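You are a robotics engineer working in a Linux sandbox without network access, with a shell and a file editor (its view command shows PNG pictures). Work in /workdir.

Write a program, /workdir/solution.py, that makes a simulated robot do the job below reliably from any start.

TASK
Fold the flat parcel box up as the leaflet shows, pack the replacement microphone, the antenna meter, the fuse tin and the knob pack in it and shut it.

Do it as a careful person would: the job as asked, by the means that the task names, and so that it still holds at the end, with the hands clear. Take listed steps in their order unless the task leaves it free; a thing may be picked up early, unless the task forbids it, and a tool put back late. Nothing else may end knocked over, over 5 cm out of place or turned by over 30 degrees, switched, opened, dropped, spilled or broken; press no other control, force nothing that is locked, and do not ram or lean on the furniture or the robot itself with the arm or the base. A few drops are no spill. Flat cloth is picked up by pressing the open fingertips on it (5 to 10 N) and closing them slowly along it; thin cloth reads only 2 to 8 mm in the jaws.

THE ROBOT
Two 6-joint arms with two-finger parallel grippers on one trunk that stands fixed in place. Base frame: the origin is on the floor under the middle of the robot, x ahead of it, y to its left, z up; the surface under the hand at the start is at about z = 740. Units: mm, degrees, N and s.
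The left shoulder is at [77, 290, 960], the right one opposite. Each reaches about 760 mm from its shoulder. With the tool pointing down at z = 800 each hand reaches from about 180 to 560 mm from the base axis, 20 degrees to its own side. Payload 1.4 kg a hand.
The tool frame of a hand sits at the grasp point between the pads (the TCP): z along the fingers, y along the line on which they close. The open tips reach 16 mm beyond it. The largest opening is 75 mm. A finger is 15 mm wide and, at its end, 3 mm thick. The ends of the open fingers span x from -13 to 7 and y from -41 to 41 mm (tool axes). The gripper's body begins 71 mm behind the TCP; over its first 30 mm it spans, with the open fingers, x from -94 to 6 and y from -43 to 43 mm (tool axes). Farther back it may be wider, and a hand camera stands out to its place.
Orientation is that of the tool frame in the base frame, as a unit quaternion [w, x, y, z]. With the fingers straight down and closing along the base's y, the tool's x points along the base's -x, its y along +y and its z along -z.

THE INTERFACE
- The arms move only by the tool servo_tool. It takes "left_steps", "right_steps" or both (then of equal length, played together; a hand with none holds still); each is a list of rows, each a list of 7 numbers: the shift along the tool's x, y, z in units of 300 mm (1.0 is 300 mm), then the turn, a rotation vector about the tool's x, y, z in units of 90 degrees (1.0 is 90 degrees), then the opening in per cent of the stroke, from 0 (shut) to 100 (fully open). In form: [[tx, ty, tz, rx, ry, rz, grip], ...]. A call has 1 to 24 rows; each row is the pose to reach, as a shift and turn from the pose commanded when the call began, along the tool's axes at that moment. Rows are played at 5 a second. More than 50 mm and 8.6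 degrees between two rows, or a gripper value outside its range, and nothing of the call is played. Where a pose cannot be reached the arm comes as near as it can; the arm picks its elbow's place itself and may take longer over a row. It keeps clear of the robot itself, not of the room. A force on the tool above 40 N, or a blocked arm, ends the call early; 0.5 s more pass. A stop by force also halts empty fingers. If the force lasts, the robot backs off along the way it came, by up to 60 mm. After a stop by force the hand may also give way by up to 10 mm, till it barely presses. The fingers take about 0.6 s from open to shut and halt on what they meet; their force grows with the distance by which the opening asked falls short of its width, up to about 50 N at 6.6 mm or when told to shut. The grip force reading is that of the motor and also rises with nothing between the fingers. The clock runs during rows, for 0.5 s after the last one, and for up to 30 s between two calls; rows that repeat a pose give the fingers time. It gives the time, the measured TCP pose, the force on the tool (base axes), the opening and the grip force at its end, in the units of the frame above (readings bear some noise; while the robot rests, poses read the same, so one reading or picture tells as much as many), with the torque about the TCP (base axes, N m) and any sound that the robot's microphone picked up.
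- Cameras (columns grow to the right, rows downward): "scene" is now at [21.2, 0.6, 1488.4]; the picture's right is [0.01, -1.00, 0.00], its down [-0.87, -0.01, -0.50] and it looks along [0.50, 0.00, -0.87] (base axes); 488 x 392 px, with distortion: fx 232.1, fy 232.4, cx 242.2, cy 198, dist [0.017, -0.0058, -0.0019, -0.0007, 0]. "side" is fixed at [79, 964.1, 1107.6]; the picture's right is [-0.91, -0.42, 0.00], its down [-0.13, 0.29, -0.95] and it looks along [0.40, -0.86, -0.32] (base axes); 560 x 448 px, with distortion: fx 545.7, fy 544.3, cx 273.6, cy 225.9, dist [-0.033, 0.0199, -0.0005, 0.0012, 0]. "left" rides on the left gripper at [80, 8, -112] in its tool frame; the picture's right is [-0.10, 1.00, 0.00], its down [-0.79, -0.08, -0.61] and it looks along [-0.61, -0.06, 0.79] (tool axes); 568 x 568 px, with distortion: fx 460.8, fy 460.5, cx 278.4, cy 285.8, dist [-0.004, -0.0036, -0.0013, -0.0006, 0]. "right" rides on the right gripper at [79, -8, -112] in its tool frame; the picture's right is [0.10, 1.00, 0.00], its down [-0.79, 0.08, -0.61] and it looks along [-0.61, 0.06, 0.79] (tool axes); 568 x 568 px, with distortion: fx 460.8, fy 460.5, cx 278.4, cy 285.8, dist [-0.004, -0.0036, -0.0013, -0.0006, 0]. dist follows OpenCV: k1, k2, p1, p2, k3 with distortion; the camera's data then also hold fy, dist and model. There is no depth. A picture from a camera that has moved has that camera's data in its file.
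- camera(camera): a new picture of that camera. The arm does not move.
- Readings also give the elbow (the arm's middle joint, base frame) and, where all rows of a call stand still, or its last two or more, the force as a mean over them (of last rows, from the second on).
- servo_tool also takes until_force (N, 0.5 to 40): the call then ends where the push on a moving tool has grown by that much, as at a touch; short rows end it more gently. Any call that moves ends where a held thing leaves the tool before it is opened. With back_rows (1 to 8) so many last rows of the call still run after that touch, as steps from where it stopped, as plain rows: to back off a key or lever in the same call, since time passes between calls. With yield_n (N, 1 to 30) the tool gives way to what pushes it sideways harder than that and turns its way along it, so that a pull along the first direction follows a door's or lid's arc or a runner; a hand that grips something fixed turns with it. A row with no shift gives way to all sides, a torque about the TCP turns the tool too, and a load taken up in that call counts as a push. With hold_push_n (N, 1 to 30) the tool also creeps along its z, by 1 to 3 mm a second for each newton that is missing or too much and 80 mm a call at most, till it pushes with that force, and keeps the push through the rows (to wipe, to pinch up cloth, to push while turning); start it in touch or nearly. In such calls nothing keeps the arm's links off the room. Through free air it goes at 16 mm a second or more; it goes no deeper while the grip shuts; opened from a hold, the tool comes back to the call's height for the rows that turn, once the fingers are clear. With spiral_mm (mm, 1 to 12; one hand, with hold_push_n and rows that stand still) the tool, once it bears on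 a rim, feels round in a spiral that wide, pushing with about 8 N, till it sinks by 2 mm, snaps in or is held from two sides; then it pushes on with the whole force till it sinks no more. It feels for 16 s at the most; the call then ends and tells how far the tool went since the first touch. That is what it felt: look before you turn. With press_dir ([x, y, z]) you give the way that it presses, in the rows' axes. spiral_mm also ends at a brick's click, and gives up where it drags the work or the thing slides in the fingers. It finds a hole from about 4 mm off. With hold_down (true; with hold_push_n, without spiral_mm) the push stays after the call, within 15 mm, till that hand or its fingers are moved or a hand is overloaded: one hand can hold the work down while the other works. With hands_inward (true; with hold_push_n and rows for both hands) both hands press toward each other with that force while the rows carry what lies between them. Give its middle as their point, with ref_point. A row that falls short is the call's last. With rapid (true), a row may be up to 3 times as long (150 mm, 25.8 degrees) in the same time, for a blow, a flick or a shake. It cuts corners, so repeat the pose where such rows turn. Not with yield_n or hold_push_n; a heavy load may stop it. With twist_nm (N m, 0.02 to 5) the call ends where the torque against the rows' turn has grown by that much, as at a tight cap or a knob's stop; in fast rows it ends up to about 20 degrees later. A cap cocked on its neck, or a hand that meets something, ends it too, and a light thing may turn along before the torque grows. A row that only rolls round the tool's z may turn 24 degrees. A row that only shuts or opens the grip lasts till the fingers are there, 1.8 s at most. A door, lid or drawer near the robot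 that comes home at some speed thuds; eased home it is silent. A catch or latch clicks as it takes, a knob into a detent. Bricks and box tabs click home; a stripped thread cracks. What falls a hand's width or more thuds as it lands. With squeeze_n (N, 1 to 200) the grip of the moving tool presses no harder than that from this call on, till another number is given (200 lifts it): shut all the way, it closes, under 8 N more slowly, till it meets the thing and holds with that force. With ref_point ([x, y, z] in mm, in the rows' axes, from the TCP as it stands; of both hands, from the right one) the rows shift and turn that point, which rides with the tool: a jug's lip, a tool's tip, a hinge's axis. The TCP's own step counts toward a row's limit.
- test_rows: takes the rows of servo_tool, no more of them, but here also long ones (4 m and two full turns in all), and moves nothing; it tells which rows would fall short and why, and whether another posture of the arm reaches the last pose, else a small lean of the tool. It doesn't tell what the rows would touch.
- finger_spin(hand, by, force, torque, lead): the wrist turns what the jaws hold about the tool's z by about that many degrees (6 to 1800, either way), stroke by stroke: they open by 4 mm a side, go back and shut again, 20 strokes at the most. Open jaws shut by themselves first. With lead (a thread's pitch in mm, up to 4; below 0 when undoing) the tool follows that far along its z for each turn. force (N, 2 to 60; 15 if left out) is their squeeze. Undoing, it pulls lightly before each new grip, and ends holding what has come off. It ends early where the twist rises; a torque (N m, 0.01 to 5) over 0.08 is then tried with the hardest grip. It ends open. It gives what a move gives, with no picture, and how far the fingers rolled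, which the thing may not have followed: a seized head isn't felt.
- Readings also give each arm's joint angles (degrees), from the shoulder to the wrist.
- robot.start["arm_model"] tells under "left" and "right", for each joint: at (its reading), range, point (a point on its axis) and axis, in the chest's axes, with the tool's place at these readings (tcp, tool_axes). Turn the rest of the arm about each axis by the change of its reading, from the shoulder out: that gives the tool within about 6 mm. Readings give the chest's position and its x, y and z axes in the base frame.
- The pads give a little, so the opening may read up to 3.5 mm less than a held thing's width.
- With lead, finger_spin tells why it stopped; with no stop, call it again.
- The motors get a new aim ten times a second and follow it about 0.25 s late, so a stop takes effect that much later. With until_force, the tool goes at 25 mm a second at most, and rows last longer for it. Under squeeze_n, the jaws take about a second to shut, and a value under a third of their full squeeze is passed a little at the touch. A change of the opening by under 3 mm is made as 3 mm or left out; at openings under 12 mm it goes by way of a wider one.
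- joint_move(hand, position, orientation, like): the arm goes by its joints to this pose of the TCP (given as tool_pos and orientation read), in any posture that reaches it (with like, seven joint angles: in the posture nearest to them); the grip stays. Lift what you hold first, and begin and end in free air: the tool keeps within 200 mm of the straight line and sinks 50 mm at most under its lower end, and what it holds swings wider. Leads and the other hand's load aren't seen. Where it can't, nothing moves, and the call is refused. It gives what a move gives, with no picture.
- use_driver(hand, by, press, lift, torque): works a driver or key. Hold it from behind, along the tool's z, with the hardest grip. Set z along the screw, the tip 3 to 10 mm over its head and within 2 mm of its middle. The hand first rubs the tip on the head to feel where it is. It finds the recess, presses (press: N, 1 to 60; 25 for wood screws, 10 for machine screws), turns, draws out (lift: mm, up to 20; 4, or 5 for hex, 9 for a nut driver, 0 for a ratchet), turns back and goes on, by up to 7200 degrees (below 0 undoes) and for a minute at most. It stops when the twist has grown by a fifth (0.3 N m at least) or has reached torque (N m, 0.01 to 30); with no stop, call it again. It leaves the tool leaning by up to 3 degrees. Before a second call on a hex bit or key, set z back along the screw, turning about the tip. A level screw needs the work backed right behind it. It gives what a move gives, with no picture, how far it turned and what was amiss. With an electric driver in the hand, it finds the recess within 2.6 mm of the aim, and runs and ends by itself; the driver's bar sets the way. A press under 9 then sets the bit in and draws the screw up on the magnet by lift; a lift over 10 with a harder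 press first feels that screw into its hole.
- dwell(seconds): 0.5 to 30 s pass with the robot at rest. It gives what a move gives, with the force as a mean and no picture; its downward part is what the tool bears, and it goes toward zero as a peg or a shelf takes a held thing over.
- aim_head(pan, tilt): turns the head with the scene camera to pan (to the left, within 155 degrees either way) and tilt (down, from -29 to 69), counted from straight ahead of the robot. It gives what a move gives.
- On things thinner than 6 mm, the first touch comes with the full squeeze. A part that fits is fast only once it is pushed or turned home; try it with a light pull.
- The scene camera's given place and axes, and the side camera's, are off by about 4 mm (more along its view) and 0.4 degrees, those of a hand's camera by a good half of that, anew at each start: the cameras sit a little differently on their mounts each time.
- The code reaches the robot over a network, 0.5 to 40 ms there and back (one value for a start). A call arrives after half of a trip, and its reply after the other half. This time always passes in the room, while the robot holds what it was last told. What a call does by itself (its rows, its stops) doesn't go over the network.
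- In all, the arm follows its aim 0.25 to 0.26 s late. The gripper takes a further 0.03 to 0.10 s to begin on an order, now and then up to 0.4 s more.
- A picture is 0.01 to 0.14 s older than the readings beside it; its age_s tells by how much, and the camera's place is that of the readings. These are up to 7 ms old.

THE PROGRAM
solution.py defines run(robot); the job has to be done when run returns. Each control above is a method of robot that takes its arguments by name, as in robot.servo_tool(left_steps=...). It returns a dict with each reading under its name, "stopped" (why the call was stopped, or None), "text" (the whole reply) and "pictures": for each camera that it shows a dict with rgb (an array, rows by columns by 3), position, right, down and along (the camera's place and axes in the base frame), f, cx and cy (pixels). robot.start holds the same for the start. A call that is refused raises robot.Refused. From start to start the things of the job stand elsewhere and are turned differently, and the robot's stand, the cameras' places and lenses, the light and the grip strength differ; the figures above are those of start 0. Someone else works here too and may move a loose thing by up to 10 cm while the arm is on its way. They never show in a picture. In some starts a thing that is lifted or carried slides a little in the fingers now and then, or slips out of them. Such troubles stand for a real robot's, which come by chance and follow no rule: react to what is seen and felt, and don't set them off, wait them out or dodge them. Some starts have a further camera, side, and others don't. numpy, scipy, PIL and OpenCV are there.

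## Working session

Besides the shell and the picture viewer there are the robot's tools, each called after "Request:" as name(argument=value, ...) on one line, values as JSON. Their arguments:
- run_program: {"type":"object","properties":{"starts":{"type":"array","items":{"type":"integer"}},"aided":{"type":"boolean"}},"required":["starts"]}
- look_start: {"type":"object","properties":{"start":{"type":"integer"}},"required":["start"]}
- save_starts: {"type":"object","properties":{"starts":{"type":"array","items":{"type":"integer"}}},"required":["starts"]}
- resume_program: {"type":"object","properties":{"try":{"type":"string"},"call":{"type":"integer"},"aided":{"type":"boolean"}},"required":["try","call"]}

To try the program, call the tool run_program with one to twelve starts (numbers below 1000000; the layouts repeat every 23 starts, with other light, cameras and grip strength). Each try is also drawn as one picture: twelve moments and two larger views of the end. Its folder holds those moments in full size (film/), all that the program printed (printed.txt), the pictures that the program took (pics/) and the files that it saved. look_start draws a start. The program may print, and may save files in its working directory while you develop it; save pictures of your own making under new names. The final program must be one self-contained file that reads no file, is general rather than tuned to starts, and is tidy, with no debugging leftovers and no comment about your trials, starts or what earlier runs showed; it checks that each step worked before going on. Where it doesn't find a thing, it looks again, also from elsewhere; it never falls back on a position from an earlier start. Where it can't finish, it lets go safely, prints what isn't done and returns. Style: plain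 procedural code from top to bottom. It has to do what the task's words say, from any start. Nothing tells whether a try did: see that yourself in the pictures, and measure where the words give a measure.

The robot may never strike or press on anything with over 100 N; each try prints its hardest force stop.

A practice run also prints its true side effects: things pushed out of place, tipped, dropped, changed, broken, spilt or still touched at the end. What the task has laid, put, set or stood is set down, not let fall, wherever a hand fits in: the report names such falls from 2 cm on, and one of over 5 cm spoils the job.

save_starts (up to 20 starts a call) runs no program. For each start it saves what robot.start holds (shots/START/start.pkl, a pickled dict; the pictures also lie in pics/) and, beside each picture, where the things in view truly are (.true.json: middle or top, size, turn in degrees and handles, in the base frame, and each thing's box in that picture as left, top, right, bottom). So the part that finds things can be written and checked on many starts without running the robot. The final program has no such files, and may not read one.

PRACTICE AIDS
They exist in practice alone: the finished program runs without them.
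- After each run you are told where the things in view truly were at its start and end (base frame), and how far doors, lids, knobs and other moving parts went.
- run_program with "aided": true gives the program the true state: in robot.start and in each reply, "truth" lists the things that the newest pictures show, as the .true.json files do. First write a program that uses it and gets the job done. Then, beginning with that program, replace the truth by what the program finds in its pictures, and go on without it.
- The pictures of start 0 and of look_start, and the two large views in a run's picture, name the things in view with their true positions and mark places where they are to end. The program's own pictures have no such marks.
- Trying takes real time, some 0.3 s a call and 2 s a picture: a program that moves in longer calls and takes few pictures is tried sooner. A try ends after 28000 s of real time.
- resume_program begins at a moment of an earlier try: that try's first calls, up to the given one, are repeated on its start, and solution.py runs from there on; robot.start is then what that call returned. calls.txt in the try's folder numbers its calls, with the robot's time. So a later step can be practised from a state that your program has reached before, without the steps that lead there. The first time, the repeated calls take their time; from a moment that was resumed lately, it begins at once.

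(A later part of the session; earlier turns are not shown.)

```bash
cd /workdir && cat src/a_kin.py src/b_move.py
```

```text
"""Fold the flat parcel box, pack the four things in it and shut it."""
import cv2
import numpy as np
from scipy.ndimage import gaussian_filter, gaussian_filter1d, map_coordinates
from scipy.optimize import least_squares
from scipy.spatial import cKDTree
from scipy.spatial.transform import Rotation

# ---------------------------------------------------------------- geometry

X, Y, Z = np.eye(3)
DOWN = np.diag([-1., 1., -1.])
SIDE = {'left': 1, 'right': -1}
LIMITS = np.array([[-148, 173], [-88, 118], [24, 175], [-88, 88], [2, 178], [-118, 118]], float)
STIFFNESS = np.array([80., 80, 80, 10, 10, 10])      # N m per radian
FRICTION = np.array([.47, 1.3, .85, .8, .8, .8])     # degrees by which a joint trails its aim
BACKLASH = np.array([.17, 0, 0, .05, .1, .16])
TIP = np.array([.5, 0, 16])                          # middle of the finger ends, tool frame
HULL = np.array([[x, y * s, z] for s in (-1, 1) for x, y, z in
                 [(0, 41, 16), (-94, 62, -52), (7, 62, -52), (98, 26, -100), (-94, 43, -110)]], float)
TABLE = 740.


def unit(v):
    return np.asarray(v, float) / np.linalg.norm(v)


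def turn(vector):
    """Rotation matrix of a rotation vector in degrees."""
    return cv2.Rodrigues(np.radians(np.asarray(vector, float)))[0]


def rot(axis, degrees):
    return turn(unit(axis) * degrees)


def turn_of(R):
    return np.degrees(Rotation.from_matrix(R).as_rotvec())


def frame(z, x):
    """Tool axes with the fingers along z and the camera's side toward x."""
    z = unit(z)
    x = unit(x - z * np.dot(x, z))
    return np.array([x, np.cross(z, x), z]).T


def forward(hand, q):
    """TCP, tool axes, joint places and joint axes at the joint angles q."""
    s = SIDE[hand]
    R = rot(Z, -s * q[0])
    p1 = np.array([60., 300 * s, 960])
    p2 = p1 + R[:, 0] * 20
    axes = [-s * Z, R[:, 1], R[:, 1], R[:, 1]]
    R = R @ rot(Y, q[1])
    p3 = p2 + R[:, 2] * 264
    R = R @ rot(Y, q[2] - 90)
    p4 = p3 + R @ [245, 0, 60]
    R = R @ rot(Y, q[3] - 90)
    p5 = p4 - R[:, 2] * 74
    axes.append(s * R[:, 0])
    R = R @ rot(X, s * (q[4] - 90))
    axes.append(s * R[:, 2])
    R = R @ rot(Z, s * q[5])
    return p5 + R @ [-44, 0, -166.3], R @ DOWN, np.array([p1, p2, p3, p4, p5, p5]), np.array(axes)


def inverse(hand, p, R):
    """Joint angles for a tool pose, and the room left to the nearest limit (below 0: out of reach)."""
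    s = SIDE[hand]
    wrist = p - 44 * R[:, 0] - 166.3 * R[:, 2] - [60, 300 * s, 960]
    azimuth = np.degrees(np.arctan2(wrist[1], wrist[0]))
    M = rot(Z, -azimuth) @ R @ DOWN
    lean = np.degrees(np.arcsin(np.clip(-M[1, 2], -1, 1)))
    pitch = np.degrees(np.arctan2(M[0, 2], M[2, 2]))
    M = rot(X, -lean) @ rot(Y, -pitch) @ M
    r = np.hypot(wrist[0], wrist[1]) - 20 + 74 * np.sin(np.radians(pitch))
    z = wrist[2] + 74 * np.cos(np.radians(pitch))
    span, fore = np.hypot(r, z), np.hypot(245, 60)
    bend = np.arccos(np.clip((span ** 2 - 264 ** 2 - fore ** 2) / (2 * 264 * fore), -1, 1))
    q2 = np.degrees(np.arctan2(r, z) - np.arctan2(fore * np.sin(bend), 264 + fore * np.cos(bend)))
    q3 = np.degrees(bend + np.arctan2(60, 245))
    q = np.array([-s * azimuth, q2, q3, pitch + 180 - q2 - q3, 90 + s * lean,
                  s * np.degrees(np.arctan2(M[1, 0], M[0, 0]))])
    return q, min((q - LIMITS[:, 0]).min(), (LIMITS[:, 1] - q).min(), (260 + fore - span) / 2 - 3)


def balls(hand, q, gap):
    """The arm as a set of balls: their middles and radii."""
    p, R, places, axes = forward(hand, q)
    tool = lambda *point: p + R @ point
    rods = [(places[1], places[2], 45, 6), (places[2], places[2], 60, 1), (places[2], places[3], 40, 7),
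            (places[3], places[4], 38, 3), (places[4], places[4] + axes[4] * SIDE[hand] * 62, 36, 3),
            (tool(-44, 0, -90), tool(-44, 0, -170), 32, 4), (tool(0, 0, -125), tool(82, 0, -118), 22, 4)]
    rods += [(tool(x, -27, -87), tool(x, 27, -87), 21, 3) for x in (-10, -44, -78)]
    for s in (-1, 1):
        rods += [(tool(0, s * gap / 2, 8), tool(-30, s * (gap / 2 + 4), -32), 13, 4),
                 (tool(-8, s * (gap / 2 + 9), -54), tool(-78, s * (gap / 2 + 9), -60), 17, 4)]
    return (np.vstack([np.linspace(a, b, n) for a, b, radius, n in rods]),
            np.concatenate([[radius] * n for a, b, radius, n in rods]))

# ---------------------------------------------------------------- moving

S = {}       # the robot, its newest readings and what is known of the room
ARM = {}     # for each hand: its calibration and what it was last told


class GiveUp(Exception):
    pass


def call(name, **arguments):
    reply = getattr(S['robot'], name)(**arguments)
    S['read'] = {**S['read'], **reply}
    S['clicks'] += str(reply.get('heard')).count('click')
    return reply


def motors(hand):
    return np.delete(np.array(S['read'][hand + '_joint angles'], float), 2)


def joints(hand):
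    return motors(hand) - BACKLASH * np.clip((ARM[hand]['told'] - motors(hand)) / .2, -1, 1)


def opening(hand):
    return S['read'][hand + '_opening']


def true_pose(hand, q):
    p, R = forward(hand, q + ARM[hand]['offset'])[:2]
    return p + ARM[hand]['shift'], R


def solve(hand, p, R):
    """Joint readings at which the tool truly has this pose, and the room to the limits."""
    q, room = inverse(hand, p - ARM[hand]['shift'], R)
    q = q - ARM[hand]['offset']
    return q, min(room + 3, (q - LIMITS[:, 0]).min(), (LIMITS[:, 1] - q).min())


def nearest(hand, p, R, point):
    """Joint readings that bring a tool point to p, with the tool turned as nearly to R as the joints allow."""
    q, room = solve(hand, p - R @ point, R)
    if room > 2:
        return q

    def errors(q):
        at, axes = true_pose(hand, q)
        return np.r_[at + axes @ point - p, turn_of(axes @ R.T) / 4]

    offset = ARM[hand]['offset']
    low, high = LIMITS[:, 0] + np.maximum(2, -1 - offset), LIMITS[:, 1] - np.maximum(2, offset - 1)
    fit = least_squares(errors, np.clip(q, low + .1, high - .1), bounds=(low, high))
    S['eased'] = max(S.get('eased', 0), 4 * np.abs(fit.fun).max())
    if np.abs(fit.fun).max() > 4:
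        raise GiveUp('a pose is out of the %s arm\'s reach' % hand)
    return fit.x


def where(hand, point=TIP):
    p, R = true_pose(hand, joints(hand))
    return p + R @ point


def arm_gap(readings, gaps):
    """The room between the two arms at these joint readings and openings."""
    (a, r), (b, s) = (balls(hand, readings[hand] + ARM[hand]['offset'], gaps[hand]) for hand in SIDE)
    apart = a[:, None] - b + ARM['left']['shift'] - ARM['right']['shift']
    return (np.linalg.norm(apart, axis=2) - r[:, None] - s).min()


def yielding(hand, q, force, point):
    """By how many degrees the soft joints must be overdriven to push with this force at a tool point."""
    p, R, places, axes = forward(hand, q)
    return np.degrees((np.cross(p + R @ point - places, force) * axes).sum(1) / 1000 / STIFFNESS)


def take_over(hand):
    """Start planning from where the arm stands."""
    q = motors(hand)
    ARM[hand].update(q=q, told=q, way=np.zeros(6), push=np.zeros(6), force=np.zeros(3))


def anchor(hand):
    """After a stop it is not known what the arm was last told: tell it to stay where it is."""
    arm, read = ARM[hand], S['read']
    arm.update(told=motors(hand), adrift=False)
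    try:
        call('joint_move', hand=hand, position=read[hand + '_tool_pos'], orientation=read[hand + '_orientation'],
             like=read[hand + '_joint angles'])
    except S['robot'].Refused as reason:
        print('   anchor refused', reason)
        arm['adrift'] = True


def begin(robot):
    S.update(robot=robot, read=dict(robot.start), clicks=0, gains={}, items={},
             fold={name: 0. for name in PANELS if name != 'base'})
    for hand in SIDE:
        ARM[hand] = dict(offset=np.zeros(6), shift=np.zeros(3), mount=np.zeros(6), grip=100., adrift=False,
                         lead=FRICTION.copy(), sag=np.zeros(6))
        take_over(hand)


def aim(hand, q, push, grip):
    """One row: the joint aims that bring the arm to q against its friction."""
    arm = ARM[hand]
    arm['way'] = np.clip(arm['way'] + (q + push - arm['q'] - arm['push']) / .15, -1, 1)
    arm.update(q=q, push=push)
    told = q + arm['lead'] * arm['way'] + arm['sag'] + push
    return np.clip(told, LIMITS[:, 0] + .7, LIMITS[:, 1] - .7), grip, q


def plan(hand, stops, point=TIP, step=35., angle=7., gap=None, force=(0, 0, 0), rest=0, rows=1):
    """Rows that carry a tool point in straight lines through stops, each a place and tool axes."""
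    arm = ARM[hand]
    p0, R0 = true_pose(hand, arm['q'])
    p0, push0, poses = p0 + R0 @ point, arm['push'], []
    for p, R in stops:
        p, R = p0 if p is None else p, R0 if R is None else R
        spin = turn_of(R0.T @ R)
        n = int(np.ceil(max(np.linalg.norm(p - p0) / step, np.linalg.norm(spin) / angle, rows)))
        poses += [(p0 + (p - p0) * i / n, R0 @ turn(spin * i / n)) for i in range(1, n + 1)]
        p0, R0 = p, R
    path = [nearest(hand, p, R, point) for p, R in poses]
    grip = arm['grip'] if gap is None else gap / .75
    aims, arm['force'] = [], np.array(force, float)
    for i, q in enumerate(path):
        share = min(1., (i + 1) / min(len(path), max(rows, 3)))
        push = push0 * (1 - share) + yielding(hand, q, arm['force'], point) * share
        aims.append(aim(hand, q, push, grip))
    return aims + aims[-1:] * rest


def play(plans, **options):
    """Play the rows of one hand or of both. Tells whether all of them ran."""
    queue = {hand: [] for hand in plans}
    last = {hand: ARM[hand]['told'] for hand in plans}
    for i in range(max(map(len, plans.values()))):
        rows = {hand: plans[hand][min(i, len(plans[hand]) - 1)] for hand in plans}
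        room = arm_gap({hand: rows[hand][2] if hand in rows else ARM[hand]['q'] for hand in SIDE},
                       {hand: max(rows[hand][1] * .75 if hand in rows else 0, opening(hand)) for hand in SIDE})
        S['room'] = min(S.get('room', 999), room)
        if room < 0:
            for hand in plans:
                ARM[hand]['q'] = motors(hand)
            raise GiveUp('the arms would touch')
        pairs = [(forward(hand, last[hand]), forward(hand, rows[hand][0])) for hand in plans]
        n = int(max(max(np.linalg.norm(b[0] - a[0]) / 44, np.linalg.norm(turn_of(a[1].T @ b[1])) / 7.8)
                    for a, b in pairs)) + 1
        for hand, (q, grip, _) in rows.items():
            queue[hand] += [(last[hand] + (q - last[hand]) * j / n, grip) for j in range(1, n + 1)]
            last[hand] = q
    for first in range(0, max(map(len, queue.values())), 20):
        steps = {}
        for hand in plans:
            p0, R0 = forward(hand, ARM[hand]['told'])[:2]
            steps[hand + '_steps'] = []
            for q, grip in queue[hand][first:first + 20]:
                p, R = forward(hand, q)[:2]
                row = [*R0.T @ (p - p0) / 300, *turn_of(R0.T @ R) / 90, np.clip(grip, 0, 100)]
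                steps[hand + '_steps'].append([float(value) for value in row])
                ARM[hand].update(told=q, grip=grip)
        reply = call('servo_tool', **steps, **options)
        if reply['stopped'] or any('out of reach' in key for key in reply):
            S['stop'] = str(reply['stopped'])
            for hand in plans:
                take_over(hand)
            for hand in SIDE if reply['stopped'] else plans:
                anchor(hand)
                if ARM[hand]['force'].any():
                    move(hand, (None, None), force=ARM[hand]['force'], rows=3)
            return False
    return True


def move(hand, *stops, squeeze=None, **how):
    """Plan and play. The robot also stops when the card merely slides in the fingers: then go on."""
    for _ in range(3):
        if play({hand: plan(hand, stops, **how)}, **({'squeeze_n': squeeze} if squeeze else {})):
            return True
        if 'left the tool' not in S['stop'] or len(stops) > 1:
            break
    return False


def steer(hand, stop, point=TIP, most=6., **how):
    """A short move against a springy load: what the arm falls short by raises the push of the next one."""
    arm = ARM[hand]
    move(hand, stop, point=point, force=arm['force'], **how)
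    p, R = true_pose(hand, arm['q'])
    miss = p + R @ point - where(hand, point)
    p, R, places, axes = forward(hand, arm['q'])
    levers = np.cross(axes, p + R @ point - places)
    give = levers.T @ (levers / STIFFNESS[:, None]) / 1000
    force = arm['force'] + .7 * np.linalg.solve(give + np.eye(3) * .7, miss)
    arm['force'] = force * min(1., most / max(np.linalg.norm(force), 1e-9))
    return miss


def sweep_joints(hand, goal, gap=None):
    """Rows that go to these joint readings by the joints."""
    arm = ARM[hand]
    grip, arm['force'] = arm['grip'] if gap is None else gap / .75, np.zeros(3)
    path = np.linspace(arm['q'], goal, int(np.abs(goal - arm['q']).max() / 7) + 2)
    return [aim(hand, q, np.zeros(6), grip) for q in path[1:]]


def settle(hand, point=TIP, within=1.):
    """In free air, learn the joints' friction and sag till the arm stands where it should."""
    arm = ARM[hand]
    play({hand: [aim(hand, arm['q'], arm['push'], arm['grip'])]})
    for _ in range(4):
        p, R = true_pose(hand, arm['q'])
        miss = arm['q'] - joints(hand)
        if np.linalg.norm(p + R @ point - where(hand, point)) < within and np.abs(miss).max() < .45:
            break
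        off = np.abs(miss) > [.09, .09, .09, .17, .17, .25]
        lesson = np.clip(miss, -.6, .6) * (np.abs(arm['way']) > .9) * off
        arm['lead'] = np.clip(arm['lead'] + lesson * arm['way'] / 2, .6 * FRICTION, 1.5 * FRICTION)
        arm['sag'] = np.clip(arm['sag'] + lesson / 2, -1.2, 1.2)
        arm['way'] = np.where(off, np.sign(miss), arm['way'])
        play({hand: [aim(hand, arm['q'], arm['push'], arm['grip'])] * 2})
```

```bash
cd /workdir && cat src/c_see.py src/cc_track.py
```

```text
# ---------------------------------------------------------------- the box

def mirrored(half):
    return half + [(-u, v) for u, v in half[::-1]]


# Box frame: u away from the robot, v toward the lid, z up from the table.
# Each panel: its parent, a point of its crease, the crease's axis and its outline on the flat blank.
PANELS = {
    'base': (None, None, None, mirrored([(96.5, -79), (96.5, 79)])),
    'front': ('base', (0, -79), (-1, 0), mirrored([(97, -140.2), (97, -79)])),
    'top': ('front', (0, -140.2), (-1, 0), mirrored([(93.7, -146.7), (93.7, -140.2)])),
    'inner': ('top', (0, -146.7), (-1, 0), mirrored(
        [(37, -205.5), (38, -208.5), (68, -208.5), (69, -205.5), (91, -205.5), (93.5, -146.7)])),
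    'back': ('base', (0, 79), (1, 0), mirrored([(97, 79), (97, 140.2)])),
    'lid': ('back', (0, 140.2), (1, 0), mirrored([(91.5, 140.2), (91.5, 288.3)])),
    'flap': ('lid', (0, 288.3), (1, 0), mirrored([(87, 288.3), (76, 341.3)])),
}
for end, e in (('near', -1), ('far', 1)):
    PANELS[end + ' side'] = ('base', (96.5 * e, 0), (0, -e),
                             [(u * e, v) for u, v in [(96.5, -75.8), (157.6, -75.8), (157.6, 75.8), (96.5, 75.8)]])
    for wall, w in (('front', -1), ('back', 1)):
        PANELS['%s %s ear' % (end, wall)] = (end + ' side', (0, 75.8 * w), (w, 0), [
            (u * e, v * w) for u, v in [(99, 75.8), (155.5, 75.8), (155.5, 115), (145.5, 135.6), (99, 135.6)]])
    PANELS[end + ' wing'] = ('lid', (91.5 * e, 0), (0, -e), [(u * e, v) for u, v in [
        (91.5, 146.5), (102, 148), (114, 156), (128, 174), (145, 204), (145, 261), (91.5, 282)]])
BLANK = np.array(mirrored([
    (0, -205.5), (37, -205.5), (38, -208.5), (68, -208.5), (69, -205.5), (91, -205.5), (93.7, -140.2),
    (97, -140.2), (97, -135.6), (145.5, -135.6), (155.5, -115), (155.5, -75.8), (157.6, -75.8), (157.6, 75.8),
    (155.5, 75.8), (155.5, 115), (145.5, 135.6), (97, 135.6), (97, 140.2), (91.5, 140.2), (91.5, 146.5),
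    (102, 148), (114, 156), (128, 174), (145, 204), (145, 261), (91.5, 282), (91.5, 288.3), (87, 288.3),
    (76, 341.3), (0, 341.3)]))
CREASES = [[(-96, -79), (96, -79)], [(-96, 79), (96, 79)], [(-96, 140.2), (96, 140.2)], [(-90, 288.3), (90, 288.3)]]
for e in (-1, 1):
    CREASES += [[(96.5 * e, -76), (96.5 * e, 76)], [(91.5 * e, 150), (91.5 * e, 280)],
                [(36 * e, -71.4), (70 * e, -71.4)]]
    for w in (-1, 1):
        CREASES += [[(100 * e, 75.8 * w), (154 * e, 75.8 * w)], [(98.3 * e, 78 * w), (98.3 * e, 134 * w)]]
CARD = 2.7
CARD_COLOUR = np.array([174., 142, 104])


def heading(pose=None):
    return rot(Z, (S['box'] if pose is None else pose)[2])


def way(u, v, z):
    return heading() @ [u, v, z]


def to_room(points, pose=None):
    pose = S['box'] if pose is None else pose
    return np.asarray(points, float) @ heading(pose).T + [pose[0], pose[1], TABLE]


def place(u, v, z):
    return to_room([u, v, z])


def folded(name, fold):
    """The turn and shift that bring a panel of the flat blank to its place, with the creases at these angles."""
    parent, point, axis, outline = PANELS[name]
    if parent is None:
        return np.eye(3), 1.5 * Z
    R, shift = folded(parent, fold)
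    bend, point = rot([*axis, 0], fold[name]), np.r_[point, 0]
    return R @ bend, shift + R @ (point - bend @ point)


def on_panel(name, point, along, camera, **angles):
    """A tool pose given on a panel of the flat blank: its place, the fingers' direction and the camera's side."""
    R, shift = folded(name, {**S['fold'], **angles})
    return to_room(R @ point + shift), frame(heading() @ R @ along, heading() @ R @ camera)


def along_line(corners, step):
    """Points along a line of corners on the flat blank, with the normal to the right of each."""
    points, normals = [], []
    corners = np.asarray(corners, float)
    for a, b in zip(corners[:-1], corners[1:]):
        length = np.linalg.norm(b - a)
        for s in np.arange(3, length - 2.9, step) if length >= 8 else []:
            points.append([*a + (b - a) * s / length, CARD])
            normals.append([(b - a)[1] / length, -(b - a)[0] / length, 0])
    return np.array(points), np.array(normals)


# ---------------------------------------------------------------- cameras

NAILS = np.array([[5.9, -39.2, 15], [5.9, 39.2, 15]])      # the open fingers' corners that the camera sees


def hand_mount(hand, error):
    s = SIDE[hand]
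    right = unit([-.098 * s, .995, 0])
    along = unit([-.6126, -.06 * s, .7882])
    return error[:3] + [80, 8 * s, -112.3], turn(error[3:]) @ np.array([right, np.cross(along, right), along]).T


def hand_camera(hand, q, arm=None):
    """True place and axes of a hand's camera at the joint readings q."""
    arm = arm or ARM[hand]
    p, R = forward(hand, q + arm['offset'])[:2]
    spot, axes = hand_mount(hand, arm['mount'])
    return p + arm['shift'] + R @ spot, R @ axes


def nudged(camera, by):
    """A camera shifted and turned about a point near the fingertips."""
    p, C = camera
    R = turn(by[3:])
    return p + 140 * (C[:, 2] - R @ C[:, 2]) + by[:3], R @ C


def project(picture, points, camera=None):
    p, C = camera or picture['camera']
    local = (points - p) @ C
    depth = np.maximum(local[..., 2], 1.)
    x, y = np.clip(local[..., 0] / depth, -2, 2), np.clip(local[..., 1] / depth, -2, 2)
    k1, k2, p1, p2, k3 = picture['dist']
    r2 = x * x + y * y
    bulge = 1 + r2 * (k1 + r2 * (k2 + r2 * k3))
    return np.stack([picture['f'] * (x * bulge + 2 * p1 * x * y + p2 * (r2 + 2 * x * x)) + picture['cx'],
                     picture['fy'] * (y * bulge + p1 * (r2 + 2 * y * y) + 2 * p2 * x * y) + picture['cy']], -1)


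def prepare(picture, name, arms):
    """A picture with its camera's true place, its colours and the parts of it that the robot hides."""
    rgb = gaussian_filter(picture['rgb'].astype(np.float32), (.8, .8, 0)) * S['gains'].get(name, 1)
    light = rgb.mean(-1)
    axes = np.array([picture['right'], picture['down'], picture['along']]).T
    picture = dict(picture, name=name, arms=arms, smooth=rgb, light=np.log(light + 5),
                   brown=(rgb[..., 0] - rgb[..., 2]) / (light + 15),
                   camera=hand_camera(name, arms[name][0]) if name in SIDE else (np.array(picture['position']), axes))
    picture['hidden'] = covered(picture)
    size = .25 if name in SIDE else 1
    picture['card'] = cv2.resize(card_mask(picture), None, fx=size, fy=size, interpolation=cv2.INTER_AREA)
    return picture


def balance(picture):
    """Gains that give the card, the warmest large thing on the table, the same colour in every camera."""
    xs, ys = np.arange(220, 700, 6.), np.arange(-150, 700, 6.)
    rgb = overhead(picture, picture['smooth'] * (picture['hidden'] == 0)[..., None], xs, ys)
    rgb = rgb[rgb.min(-1) > 25]
    if len(rgb) > 300:
        warmth = np.log(rgb[:, 0] / rgb[:, 2])
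        card = np.median(rgb[np.abs(warmth - np.percentile(warmth, 92)) < .1], axis=0)
        S['gains'][picture['name']] = np.float32(CARD_COLOUR / card * card.mean() / CARD_COLOUR.mean())


def photo(name):
    picture = call('camera', camera=name)['pictures'][name]
    arms = {hand: (joints(hand), opening(hand)) for hand in SIDE}
    if name not in S['gains']:
        balance(prepare(picture, name, arms))
    return prepare(picture, name, arms)


def sample(image, pixels):
    return map_coordinates(image, [pixels[..., 1], pixels[..., 0]], order=1, mode='nearest')


def in_view(picture, pixels, border=6):
    return ((pixels > border) & (pixels < np.array(picture['light'].shape[::-1]) - 1 - border)).all(-1)


def card_mask(picture):
    """+1 where the picture shows card, -1 where it shows something else, 0 where the fingers hide it."""
    return np.where(picture['hidden'] > 0, 0, np.where(picture['brown'] > .33, 1, -1)).astype(np.float32)


def overhead(picture, image, xs, ys, height=0.):
    """An image redrawn as seen from above, one pixel for each of the places xs by ys."""
    grid = np.stack(np.meshgrid(xs, ys, [TABLE + height], indexing='ij'), -1)[:, :, 0]
    pixels = project(picture, grid).astype(np.float32)
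    return cv2.remap(image, pixels[..., 0], pixels[..., 1], cv2.INTER_LINEAR)


def match_blank(picture, yaws):
    """The pose at which the blank's outline best covers the card in a picture, and the share covered."""
    xs, ys = np.arange(-300, 1200, 4.), np.arange(-900, 1300, 4.)
    seen = overhead(picture, card_mask(picture), xs, ys, CARD)
    best = (-np.inf, None)
    for yaw in yaws:
        shape = np.zeros((191, 191), np.uint8)
        corners = (BLANK @ rot(Z, yaw)[:2, :2].T)[:, ::-1] / 4 + 95
        cv2.fillPoly(shape, [np.round(corners).astype(np.int32)], 1)
        pattern = 2. * shape - cv2.dilate(shape, np.ones((11, 11)))
        score = cv2.matchTemplate(seen, pattern.astype(np.float32), cv2.TM_CCORR) / shape.sum()
        i, j = np.unravel_index(score.argmax(), score.shape)
        best = max(best, (score[i, j], (xs[i + 95], ys[j + 95], yaw)), key=lambda pair: pair[0])
    return np.array(best[1], float), best[0]


def find_marks(picture, camera, points, normals, reach, line):
    """Search across the blank's rim (or, with line, its creases) for where the picture shows it."""
    at = project(picture, points, camera)
    tangent = project(picture, points + np.cross(Z, normals), camera) - at
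    tangent /= np.linalg.norm(tangent, axis=1, keepdims=True) + 1e-9
    across = tangent[:, ::-1] * [1, -1]
    across *= np.sign(((project(picture, points + normals, camera) - at) * across).sum(1, keepdims=True))
    s = np.arange(-reach - 6, reach + 6.1, .5)
    strip = (at[:, None, None] + across[:, None, None] * s[:, None, None]
             + tangent[:, None, None] * np.arange(-3, 3.1, 1.5)[:, None])
    if line:
        strength = gaussian_filter1d(sample(picture['light'], strip).mean(-1), 5, order=2) / .0003
    else:
        card = picture['brown'] * np.exp(picture['light'] / 2)
        strength = -gaussian_filter1d(sample(card, strip).mean(-1), 2, order=1) / .12
    strength[sample(picture['hidden'], strip).any(-1)] = 0
    strength[:, :12] = strength[:, -12:] = 0
    k = (strength * np.exp(-.5 * (s / reach) ** 2)).argmax(1)
    before, peak, after = (strength[np.arange(len(k)), k + i] for i in (-1, 0, 1))
    good = in_view(picture, at) & (peak > 1) & (np.minimum(before, after) > 0)
    shift = s[k] + np.clip((after - before) / np.maximum(2 * peak - before - after, 1e-6), -2, 2) / 4
    return good, at + across * shift[:, None], across * (.6 if line else 1)


def blank_marks(picture, camera, pose, reach):
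    """Points of the flat blank, the pixels where they are seen and the direction in which that is known."""
    groups = [along_line(BLANK, 4)]
    if reach <= 12 and picture['name'] in SIDE:
        groups.append([np.vstack(part) for part in zip(*(along_line(line, 6) for line in CREASES))])
    found = []
    for line, (points, normals) in enumerate(groups):
        good, pixels, across = find_marks(picture, camera, to_room(points, pose), normals @ heading(pose).T, reach, line)
        found.append((points[good], pixels[good], across[good]))
    return [np.vstack(part) for part in zip(*found)]


def misfit(picture, camera, pose, marks):
    points, pixels, across = marks
    return ((project(picture, to_room(points, pose), camera) - pixels) * across).sum(1)


def fit_view(picture, pose):
    """Marks of the flat blank in a hand's picture whose camera may be some degrees off, or None."""
    weights = picture['card']
    rim = to_room(along_line(BLANK, 4)[0], pose)
    trials = []
    for spin in range(-9, 10, 3):
        camera = nudged(picture['camera'], np.r_[0, 0, 0, picture['camera'][1][:, 2] * spin])
        shape = np.zeros(np.array(weights.shape) + 48, np.uint8)
        cv2.fillPoly(shape, [np.round(project(picture, rim, camera) / 4 + 24).astype(np.int32)], 1)
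        score = cv2.matchTemplate(shape.astype(np.float32), weights, cv2.TM_CCORR)
        trials.append((score.max(), spin, np.array(np.unravel_index(score.argmax(), score.shape)) - 24))
    _, spin, shift = max(trials, key=lambda trial: trial[0])
    p, C = picture['camera']
    tilt = C @ [-np.degrees(4 * shift[0] / picture['f']), np.degrees(4 * shift[1] / picture['f']), spin]
    by = np.r_[140 * (turn(tilt) @ C[:, 2] - C[:, 2]), tilt]
    for reach in (24, 16, 12, 8, 5, 4):
        marks = blank_marks(picture, nudged(picture['camera'], by), pose, reach)
        by = least_squares(lambda x: np.r_[misfit(picture, nudged(picture['camera'], x), pose, marks),
                                           x[:3] / 10, x[3:] / 4],
                           by, loss='cauchy', f_scale=max(.7, reach / 6)).x
    errors = np.abs(misfit(picture, nudged(picture['camera'], by), pose, marks))
    return marks if len(errors) > 90 and np.median(errors) < .5 else None


def find_nails(hand, pictures):
    """The pixels of the open fingers' corners, from several pictures with changing background."""
    if len(pictures) < 4:
        return None
    light = np.percentile([picture['smooth'].mean(-1) for picture in pictures], 70, axis=0)
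    seen = []
    for x, y in project(pictures[0], NAILS, hand_mount(hand, np.zeros(6))).astype(int):
        patch = cv2.resize(light[y - 30:y + 40, x - 30:x + 30], None, fx=4, fy=4, interpolation=cv2.INTER_CUBIC)
        dark, bright = np.percentile(patch, 5), np.median(patch[:20])
        rows, columns = np.nonzero(patch < (dark + bright) / 2)
        if bright < 2 * dark or rows.min() < 8:
            return None
        top = rows <= rows.min() + 10
        seen.append([x - 30.4 + columns[top].mean() / 4, y - 30.4 + rows.min() / 4])
    return hand, pictures[0], np.array(seen)


def calibrate(hands, views):
    """Fit the joints' offsets, the arms' places, the cameras' mounts and the blank's pose to the views."""
    spread = np.r_[[1.] * 3, [3.] * 3, 12, 2.5, 8, [1.5] * 3, [.25] * 3]

    nails = [find_nails(hand, [picture for picture, marks in views if picture['name'] == hand]) for hand in hands]
    nails = [found for found in nails if found]

    def unpack(x):
        return {hand: dict(offset=y[:6], shift=y[6:9], mount=y[9:])
                for hand, y in zip(hands, x[3:].reshape(-1, 15))}

    def errors(x):
        arms = unpack(x)
        parts = [misfit(picture, hand_camera(picture['name'], picture['arms'][picture['name']][0], arms[picture['name']]), x[:3], marks)
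                 for picture, marks in views if picture['name'] in hands]
        parts += [8 * (project(picture, NAILS, hand_mount(hand, arms[hand]['mount'])) - seen).ravel()
                  for hand, picture, seen in nails]
        known = np.r_[(x[:3] - S['first seen']) / [6, 6, 1], (x[3:].reshape(-1, 15) / spread).ravel()]
        return np.r_[np.concatenate(parts) / 8, known]

    x = np.r_[S['box'], np.concatenate([ARM[hand][key] for hand in hands for key in ('offset', 'shift', 'mount')])]
    x = least_squares(errors, x, loss='soft_l1').x
    S['box'] = x[:3]
    for hand, values in unpack(x).items():
        ARM[hand].update(values)
    return np.median(np.abs(errors(x))) * 8



# ---------------------------------------------------------------- following the box as it is folded

NAMES = list(PANELS)
CUT, CREASE, SLOT = range(3)


def outline_marks():
    """Points on the panels' edges: panel, kind, place on the flat blank and outward normal."""
    rows = [(0, SLOT, u * e, -71.4, 0, 1) for u in range(40, 68, 6) for e in (-1, 1)]
    for index, (name, (parent, point, axis, outline)) in enumerate(PANELS.items()):
        corners = np.array(outline, float)
        hinges = [(other, np.array(panel[1]), np.array(panel[2])) for other, panel in PANELS.items()
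                  if name in (other, panel[0]) and panel[0]]
        for a, b in zip(corners, np.roll(corners, -1, 0)):
            length = np.linalg.norm(b - a)
            normal = np.array([b[1] - a[1], a[0] - b[0]]) / max(length, 1e-9)
            normal *= np.sign(cv2.contourArea(corners.astype(np.float32), True))
            for share in (np.arange(int(length / 6)) + .5) / max(int(length / 6), 1) if length > 9 else []:
                p = a + (b - a) * share
                on = [other for other, at, axis in hinges if abs((p - at) @ axis[::-1]) < .1
                      and cv2.pointPolygonTest(np.array(PANELS[other][3], np.float32), tuple(p), True) > -.2]
                if on in ([], [name]):
                    rows.append((index, CREASE if on else CUT, *p, *normal))
    rows = np.array(rows)
    level = np.zeros((len(rows), 1))
    return rows[:, 0].astype(int), rows[:, 1], np.c_[rows[:, 2:4], level], np.c_[rows[:, 4:], level]


MARK_PANEL, MARK_KIND, MARK_POINT, MARK_NORMAL = outline_marks()
STENCILS = [cv2.fillPoly(np.zeros((700, 700), np.uint8), [np.round(np.array(panel[3]) + 350).astype(np.int32)], 1)
            for panel in PANELS.values()]


def panel_frames(pose, fold):
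    """For every panel, the turn and shift from the flat blank to its place in the room."""
    frames = {'base': (heading(pose), to_room(1.5 * Z, pose))}
    for name, (parent, point, axis, outline) in list(PANELS.items())[1:]:
        R, shift = frames[parent]
        bend, point = turn(np.r_[axis, 0] * fold[name]), np.r_[point, 0]
        frames[name] = R @ bend, shift + R @ (point - bend @ point)
    return [np.array(part) for part in zip(*frames.values())]


def lay(frames, panels, points, shifted=True):
    return np.einsum('nij,nj->ni', frames[0][panels], points) + shifted * frames[1][panels]


def covered(picture):
    """Where the robot's own hands and arms hide the room in a picture."""
    mask = np.zeros(picture['light'].shape, np.uint8)
    for hand, (q, gap) in picture['arms'].items():
        if hand == picture['name']:
            mount = hand_mount(hand, ARM[hand]['mount'])
            finger = [(17, -7, 3), (-20, -36, 9), (-54, -62, 23), (-72, -62, 23)]
            for s in (-1, 1):
                for pair in zip(finger[:-1], finger[1:]):
                    corners = [(x, s * (gap / 2 + y), z) for z, back, thick in pair for x in (7, back) for y in (0, thick)]
                    cv2.fillConvexPoly(mask, cv2.convexHull(project(picture, np.array(corners), mount).astype(np.int32)), 1)
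            mask[int(picture['cy']) + 134:] = 1
        else:
            middles, radii = balls(hand, q + ARM[hand]['offset'], gap)
            middles = middles + ARM[hand]['shift']
            depths = (middles - picture['camera'][0]) @ picture['camera'][1][:, 2]
            for at, radius, depth in zip(project(picture, middles).astype(int), radii, depths):
                if depth > 40:
                    cv2.circle(mask, tuple(at.tolist()), int((radius + 5) * picture['f'] / depth), 1, -1)
    return cv2.dilate(mask, np.ones((9, 9) if picture['name'] in SIDE else (3, 3)))


def visible_marks(picture, camera, frames, fold, chosen):
    """Of the chosen marks, those in sight: their numbers, places on the blank, pixels, directions and looks."""
    index = np.nonzero(chosen)[0]
    panels, kinds, outward = MARK_PANEL[index], MARK_KIND[index], MARK_NORMAL[index]
    eyes = np.einsum('nji,nj->ni', frames[0], camera[0] - frames[1])
    faces = np.sign(eyes[:, 2])
    parents = np.array([NAMES.index(panel[0] or 'base') for panel in PANELS.values()])[panels]
    half = np.radians([fold.get(name, 0.) for name in NAMES])[panels, None] / 2
    inside = (faces[panels] > 0) & (faces[parents] > 0)
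    crease = kinds == CREASE
    flat = crease & (np.abs(half[:, 0]) < .1) & (faces[panels] == faces[parents])
    bisector = np.cos(half) * Z - np.sin(half) * outward
    offset = np.where(crease[:, None], bisector * np.where(inside[:, None], 1 / np.cos(np.minimum(half, 1)), -1),
                      faces[panels, None] * Z)
    points = MARK_POINT[index] + 1.5 * offset
    places = lay(frames, panels, points)
    rays = np.einsum('mji,nj->mni', frames[0], places - camera[0])
    share = -eyes[:, 2, None] / np.where(np.abs(rays[..., 2]) < 1e-6, 1e-6, rays[..., 2])
    hits = np.clip(eyes[:, None, :2] + share[..., None] * rays[..., :2] + 350.5, 0, 699).astype(int)
    hidden = np.zeros(len(index), bool)
    for panel, stencil in enumerate(STENCILS):
        hidden |= ((stencil[hits[panel, :, 1], hits[panel, :, 0]] > 0) & (share[panel] > 0) & (panels != panel)
                   & ((1 - share[panel]) * np.linalg.norm(rays[panel], axis=1) > 1) & ~(crease & (parents == panel)))
    at = project(picture, places, camera)
    tangent = project(picture, lay(frames, panels, points + np.cross(Z, outward)), camera) - at
    scale = np.linalg.norm(tangent, axis=1, keepdims=True) + 1e-9
    across = tangent[:, ::-1] * [1, -1] / scale
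    away = np.where((crease & ~flat)[:, None], -bisector, outward)
    across *= np.sign(((project(picture, lay(frames, panels, points + away), camera) - at) * across).sum(1) + 1e-9)[:, None]
    band = ((project(picture, lay(frames, panels, points - 3 * offset), camera) - at) * across).sum(1)
    keep = ~hidden & in_view(picture, at) & (sample(picture['hidden'], at) == 0) & ((places - camera[0]) @ camera[1][:, 2] > 30)
    parts = dict(index=index, points=points, at=at, across=across, band=np.maximum(band, 0) * (kinds == CUT),
                 line=flat | (kinds == SLOT), rim=(kinds == CUT) | (crease & (faces[panels] != faces[parents])),
                 length=3 * scale[:, 0])
    return {key: part[keep] for key, part in parts.items()}


def profiles(picture, marks, reach):
    """How much the picture looks like each mark's edge, at every half pixel across it."""
    s = np.arange(-reach - 5, reach + 5.1, .5)
    along = marks['across'][:, ::-1] * [1, -1] * np.clip(marks['length'], 1.5, 8)[:, None]
    strip = (marks['at'][:, None, None] + marks['across'][:, None, None] * s[:, None, None]
             + along[:, None, None] * np.linspace(-1, 1, 5)[:, None])
    outer = strip + (marks['across'] * marks['band'][:, None])[:, None, None]
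    slope = lambda key, pixels: gaussian_filter1d(sample(picture[key], pixels).mean(-1), 1.5, order=1) * 2
    step = (np.tanh(np.abs(slope('light', strip)) / .08) + np.tanh(np.abs(slope('light', outer)) / .08)) / 2
    rim = np.tanh(np.maximum(-slope('brown', outer), 0) / .08)
    line = np.tanh(np.maximum(gaussian_filter1d(sample(picture['light'], strip).mean(-1), 4, order=2), 0) / .0012)
    score = np.where(marks['line'][:, None], .7 * line, .7 * step + rim * marks['rim'][:, None]) - .25
    score[sample(picture['hidden'], strip[:, :, 2]) > 0] = 0
    return s[10:-10], score[:, 10:-10]


RIMS = [np.c_[points, np.zeros(len(points))] for points in (
    np.vstack([np.linspace(a, b, int(np.linalg.norm(np.subtract(b, a)) / 15) + 1, endpoint=False)
               for a, b in zip(panel[3], panel[3][1:] + panel[3][:1])]) for panel in PANELS.values())]


def moved_by(creases):
    """Which marks lie on panels that these creases move."""
    def hangs(name):
        return name in creases or (name != 'base' and hangs(PANELS[name][0]))
    return np.array([hangs(name) for name in NAMES])[MARK_PANEL]


def likeness(picture, camera, pose, fold, chosen, weight):
    """How well the box, so placed and folded, explains the edges and the card's colour in a picture."""
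    frames = panel_frames(pose, fold)
    marks = visible_marks(picture, camera, frames, fold, chosen)
    score = 0.
    if len(marks['at']):
        s, found = profiles(picture, marks, 4 if picture['name'] in SIDE else 1)
        found = ((found + .25) * np.exp(-.5 * (s / s[-1]) ** 2)).max(1)
        score = weight * np.where(MARK_KIND[marks['index']] == CUT, np.interp(found, (.15, .55, 1.4), (-1.5, 0, 1)),
                                  np.interp(found, (.05, .28, 1.2), (-1, 0, 1))).sum()
    shrink = len(picture['card']) / len(picture['light'])
    shape = np.zeros(picture['card'].shape, np.uint8)
    for R, shift, rim in zip(*frames, RIMS):
        pixels = (project(picture, rim @ R.T + shift, camera) + .5) * shrink - .5
        cv2.fillPoly(shape, [np.round(pixels * 8).astype(np.int32)], 1, shift=3)
    return score + (.15 if shrink < 1 else .3) * picture['card'][shape > 0].sum()


def shift_box(picture, pose, fold, chosen, spread):
    """The pose within some spread of the given one at which most of the box's edges fall on the picture's."""
    camera, frames = picture['camera'], panel_frames(pose, fold)
    marks = visible_marks(picture, camera, frames, fold, chosen)
    if len(marks['at']) < 12:
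        return pose
    places = lay(frames, MARK_PANEL[marks['index']], marks['points'])
    middle = places.mean(0)
    slopes = np.array([((project(picture, places + step, camera) - marks['at']) * marks['across']).sum(1)
                       for step in (X, Y, np.radians(np.cross(Z, places - middle)))])
    steps = np.linspace(-2.5, 2.5, 31) * spread
    trials = np.stack(np.meshgrid(steps, steps, steps[::3] / 5), -1).reshape(-1, 3)
    s, found = profiles(picture, marks, int(min(np.abs(trials @ slopes).max(), 80)) + 2)
    found = gaussian_filter1d(found, max(1., np.abs(slopes[:2]).mean() * spread / 4))
    cells = np.clip(np.round((trials @ slopes - s[0]) * 2).astype(int), 0, len(s) - 1)
    score = found[np.arange(len(found)), cells].sum(1) - ((trials * [1, 1, 5] / spread) ** 2).sum(1)
    dx, dy, spin = trials[score.argmax()]
    return np.r_[(rot(Z, spin) @ (to_room(0 * Z, pose) - middle) + middle)[:2] + [dx, dy], pose[2] + spin]


def scan_creases(picture, camera, pose, fold, ranges):
    """The angles within these ranges that fit best. A crease and the one that hangs on it are tried together."""
    fold = dict(fold)
    for name in [name for name in NAMES if name in ranges]:
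        group = [name] + [other for other in ranges if (name, other) in (('back', 'lid'), ('front', 'inner'))]
        chosen = moved_by(group)
        spans = [ranges[key] for key in group]
        for count in (9, 7, 7) if len(group) > 1 else (int(np.ptp(spans) / 2) + 3, 5):
            grids = [np.linspace(*span, count) for span in spans]
            trials = np.stack(np.meshgrid(*grids), -1).reshape(-1, len(group))
            if len(group) > 1 and name == 'back':
                trials[:, 1] -= trials[:, 0] - trials[:, 0].mean()
            weight = min(1., 2.5 / (grids[0][1] - grids[0][0])) ** 2
            scores = [likeness(picture, camera, pose, {**fold, **dict(zip(group, trial))}, chosen, weight)
                      - 1e-3 * np.abs(trial - [fold[key] for key in group]).sum() for trial in trials]
            best = trials[np.argmax(scores)]
            spans = [(angle - 1.3 * (grid[1] - grid[0]), angle + 1.3 * (grid[1] - grid[0])) for angle, grid in zip(best, grids)]
        fold.update(zip(group, best))
    return fold


def fit_box(picture, pose, fold, ranges, spread):
    """Fit the box's pose and its creases' angles to a picture."""
    loose = [name for name in NAMES if name in ranges or (abs(fold.get(name, 0)) > 5 and name not in ('top', 'inner'))]
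    before = np.r_[pose, 0, 0, 0, [fold[name] for name in loose]]
    doubt = np.r_[spread, spread, spread / 5, 2, .6, .6, [np.ptp(ranges[name]) / 3 if name in ranges else 1.5 for name in loose]]
    unpack = lambda x: (nudged(picture['camera'], np.r_[0, 0, x[3:6], 0]), x[:3], {**fold, **dict(zip(loose, x[6:]))})
    x = before.copy()
    x[:3] = shift_box(picture, pose, fold, ~moved_by(ranges), spread)
    scale = 1. if picture['name'] in SIDE else .4
    for attempt in range(2):
        angles = scan_creases(picture, *unpack(x), ranges)
        x[6:] = [angles[name] for name in loose]
        for reach in 7 * scale, 4 * scale, 3 * scale:
            camera, at, angles = unpack(x)
            marks = visible_marks(picture, camera, panel_frames(at, angles), angles, MARK_PANEL >= 0)
            if len(marks['at']) < 10:
                return None
            s, found = profiles(picture, marks, round(reach))
            k = (found * np.exp(-.5 * (s / reach) ** 2)).argmax(1)
            strength = np.clip(found[np.arange(len(k)), k], 0, 1)
            seen = marks['at'] + marks['across'] * s[k, None]

            def errors(x):
                camera, at, angles = unpack(x)
                places = lay(panel_frames(at, angles), MARK_PANEL[marks['index']], marks['points'])
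                misses = ((project(picture, places, camera) - seen) * marks['across']).sum(1) / scale / 1.5
                return np.r_[np.arcsinh(misses) * np.sqrt(strength) / 2, (x - before) / doubt]

            fit = least_squares(errors, x, max_nfev=8)
            x = fit.x
    camera, at, angles = unpack(x)
    matched = found[:, np.abs(s) <= 2 * scale].max(1) > .15
    unsure = np.sqrt(np.diag(np.linalg.inv(fit.jac.T @ fit.jac)))
    shares = {name: matched[moved_by([name])[marks['index']]] for name in ranges}
    return dict(pose=at, fold=angles, camera=camera, lift=x[3], share=matched.mean(), count=matched.sum(),
                unsure=dict(zip(loose, unsure[6:]), pose=unsure[:2].max()),
                shares={name: part.sum() / max(len(part), 6) for name, part in shares.items()})
```

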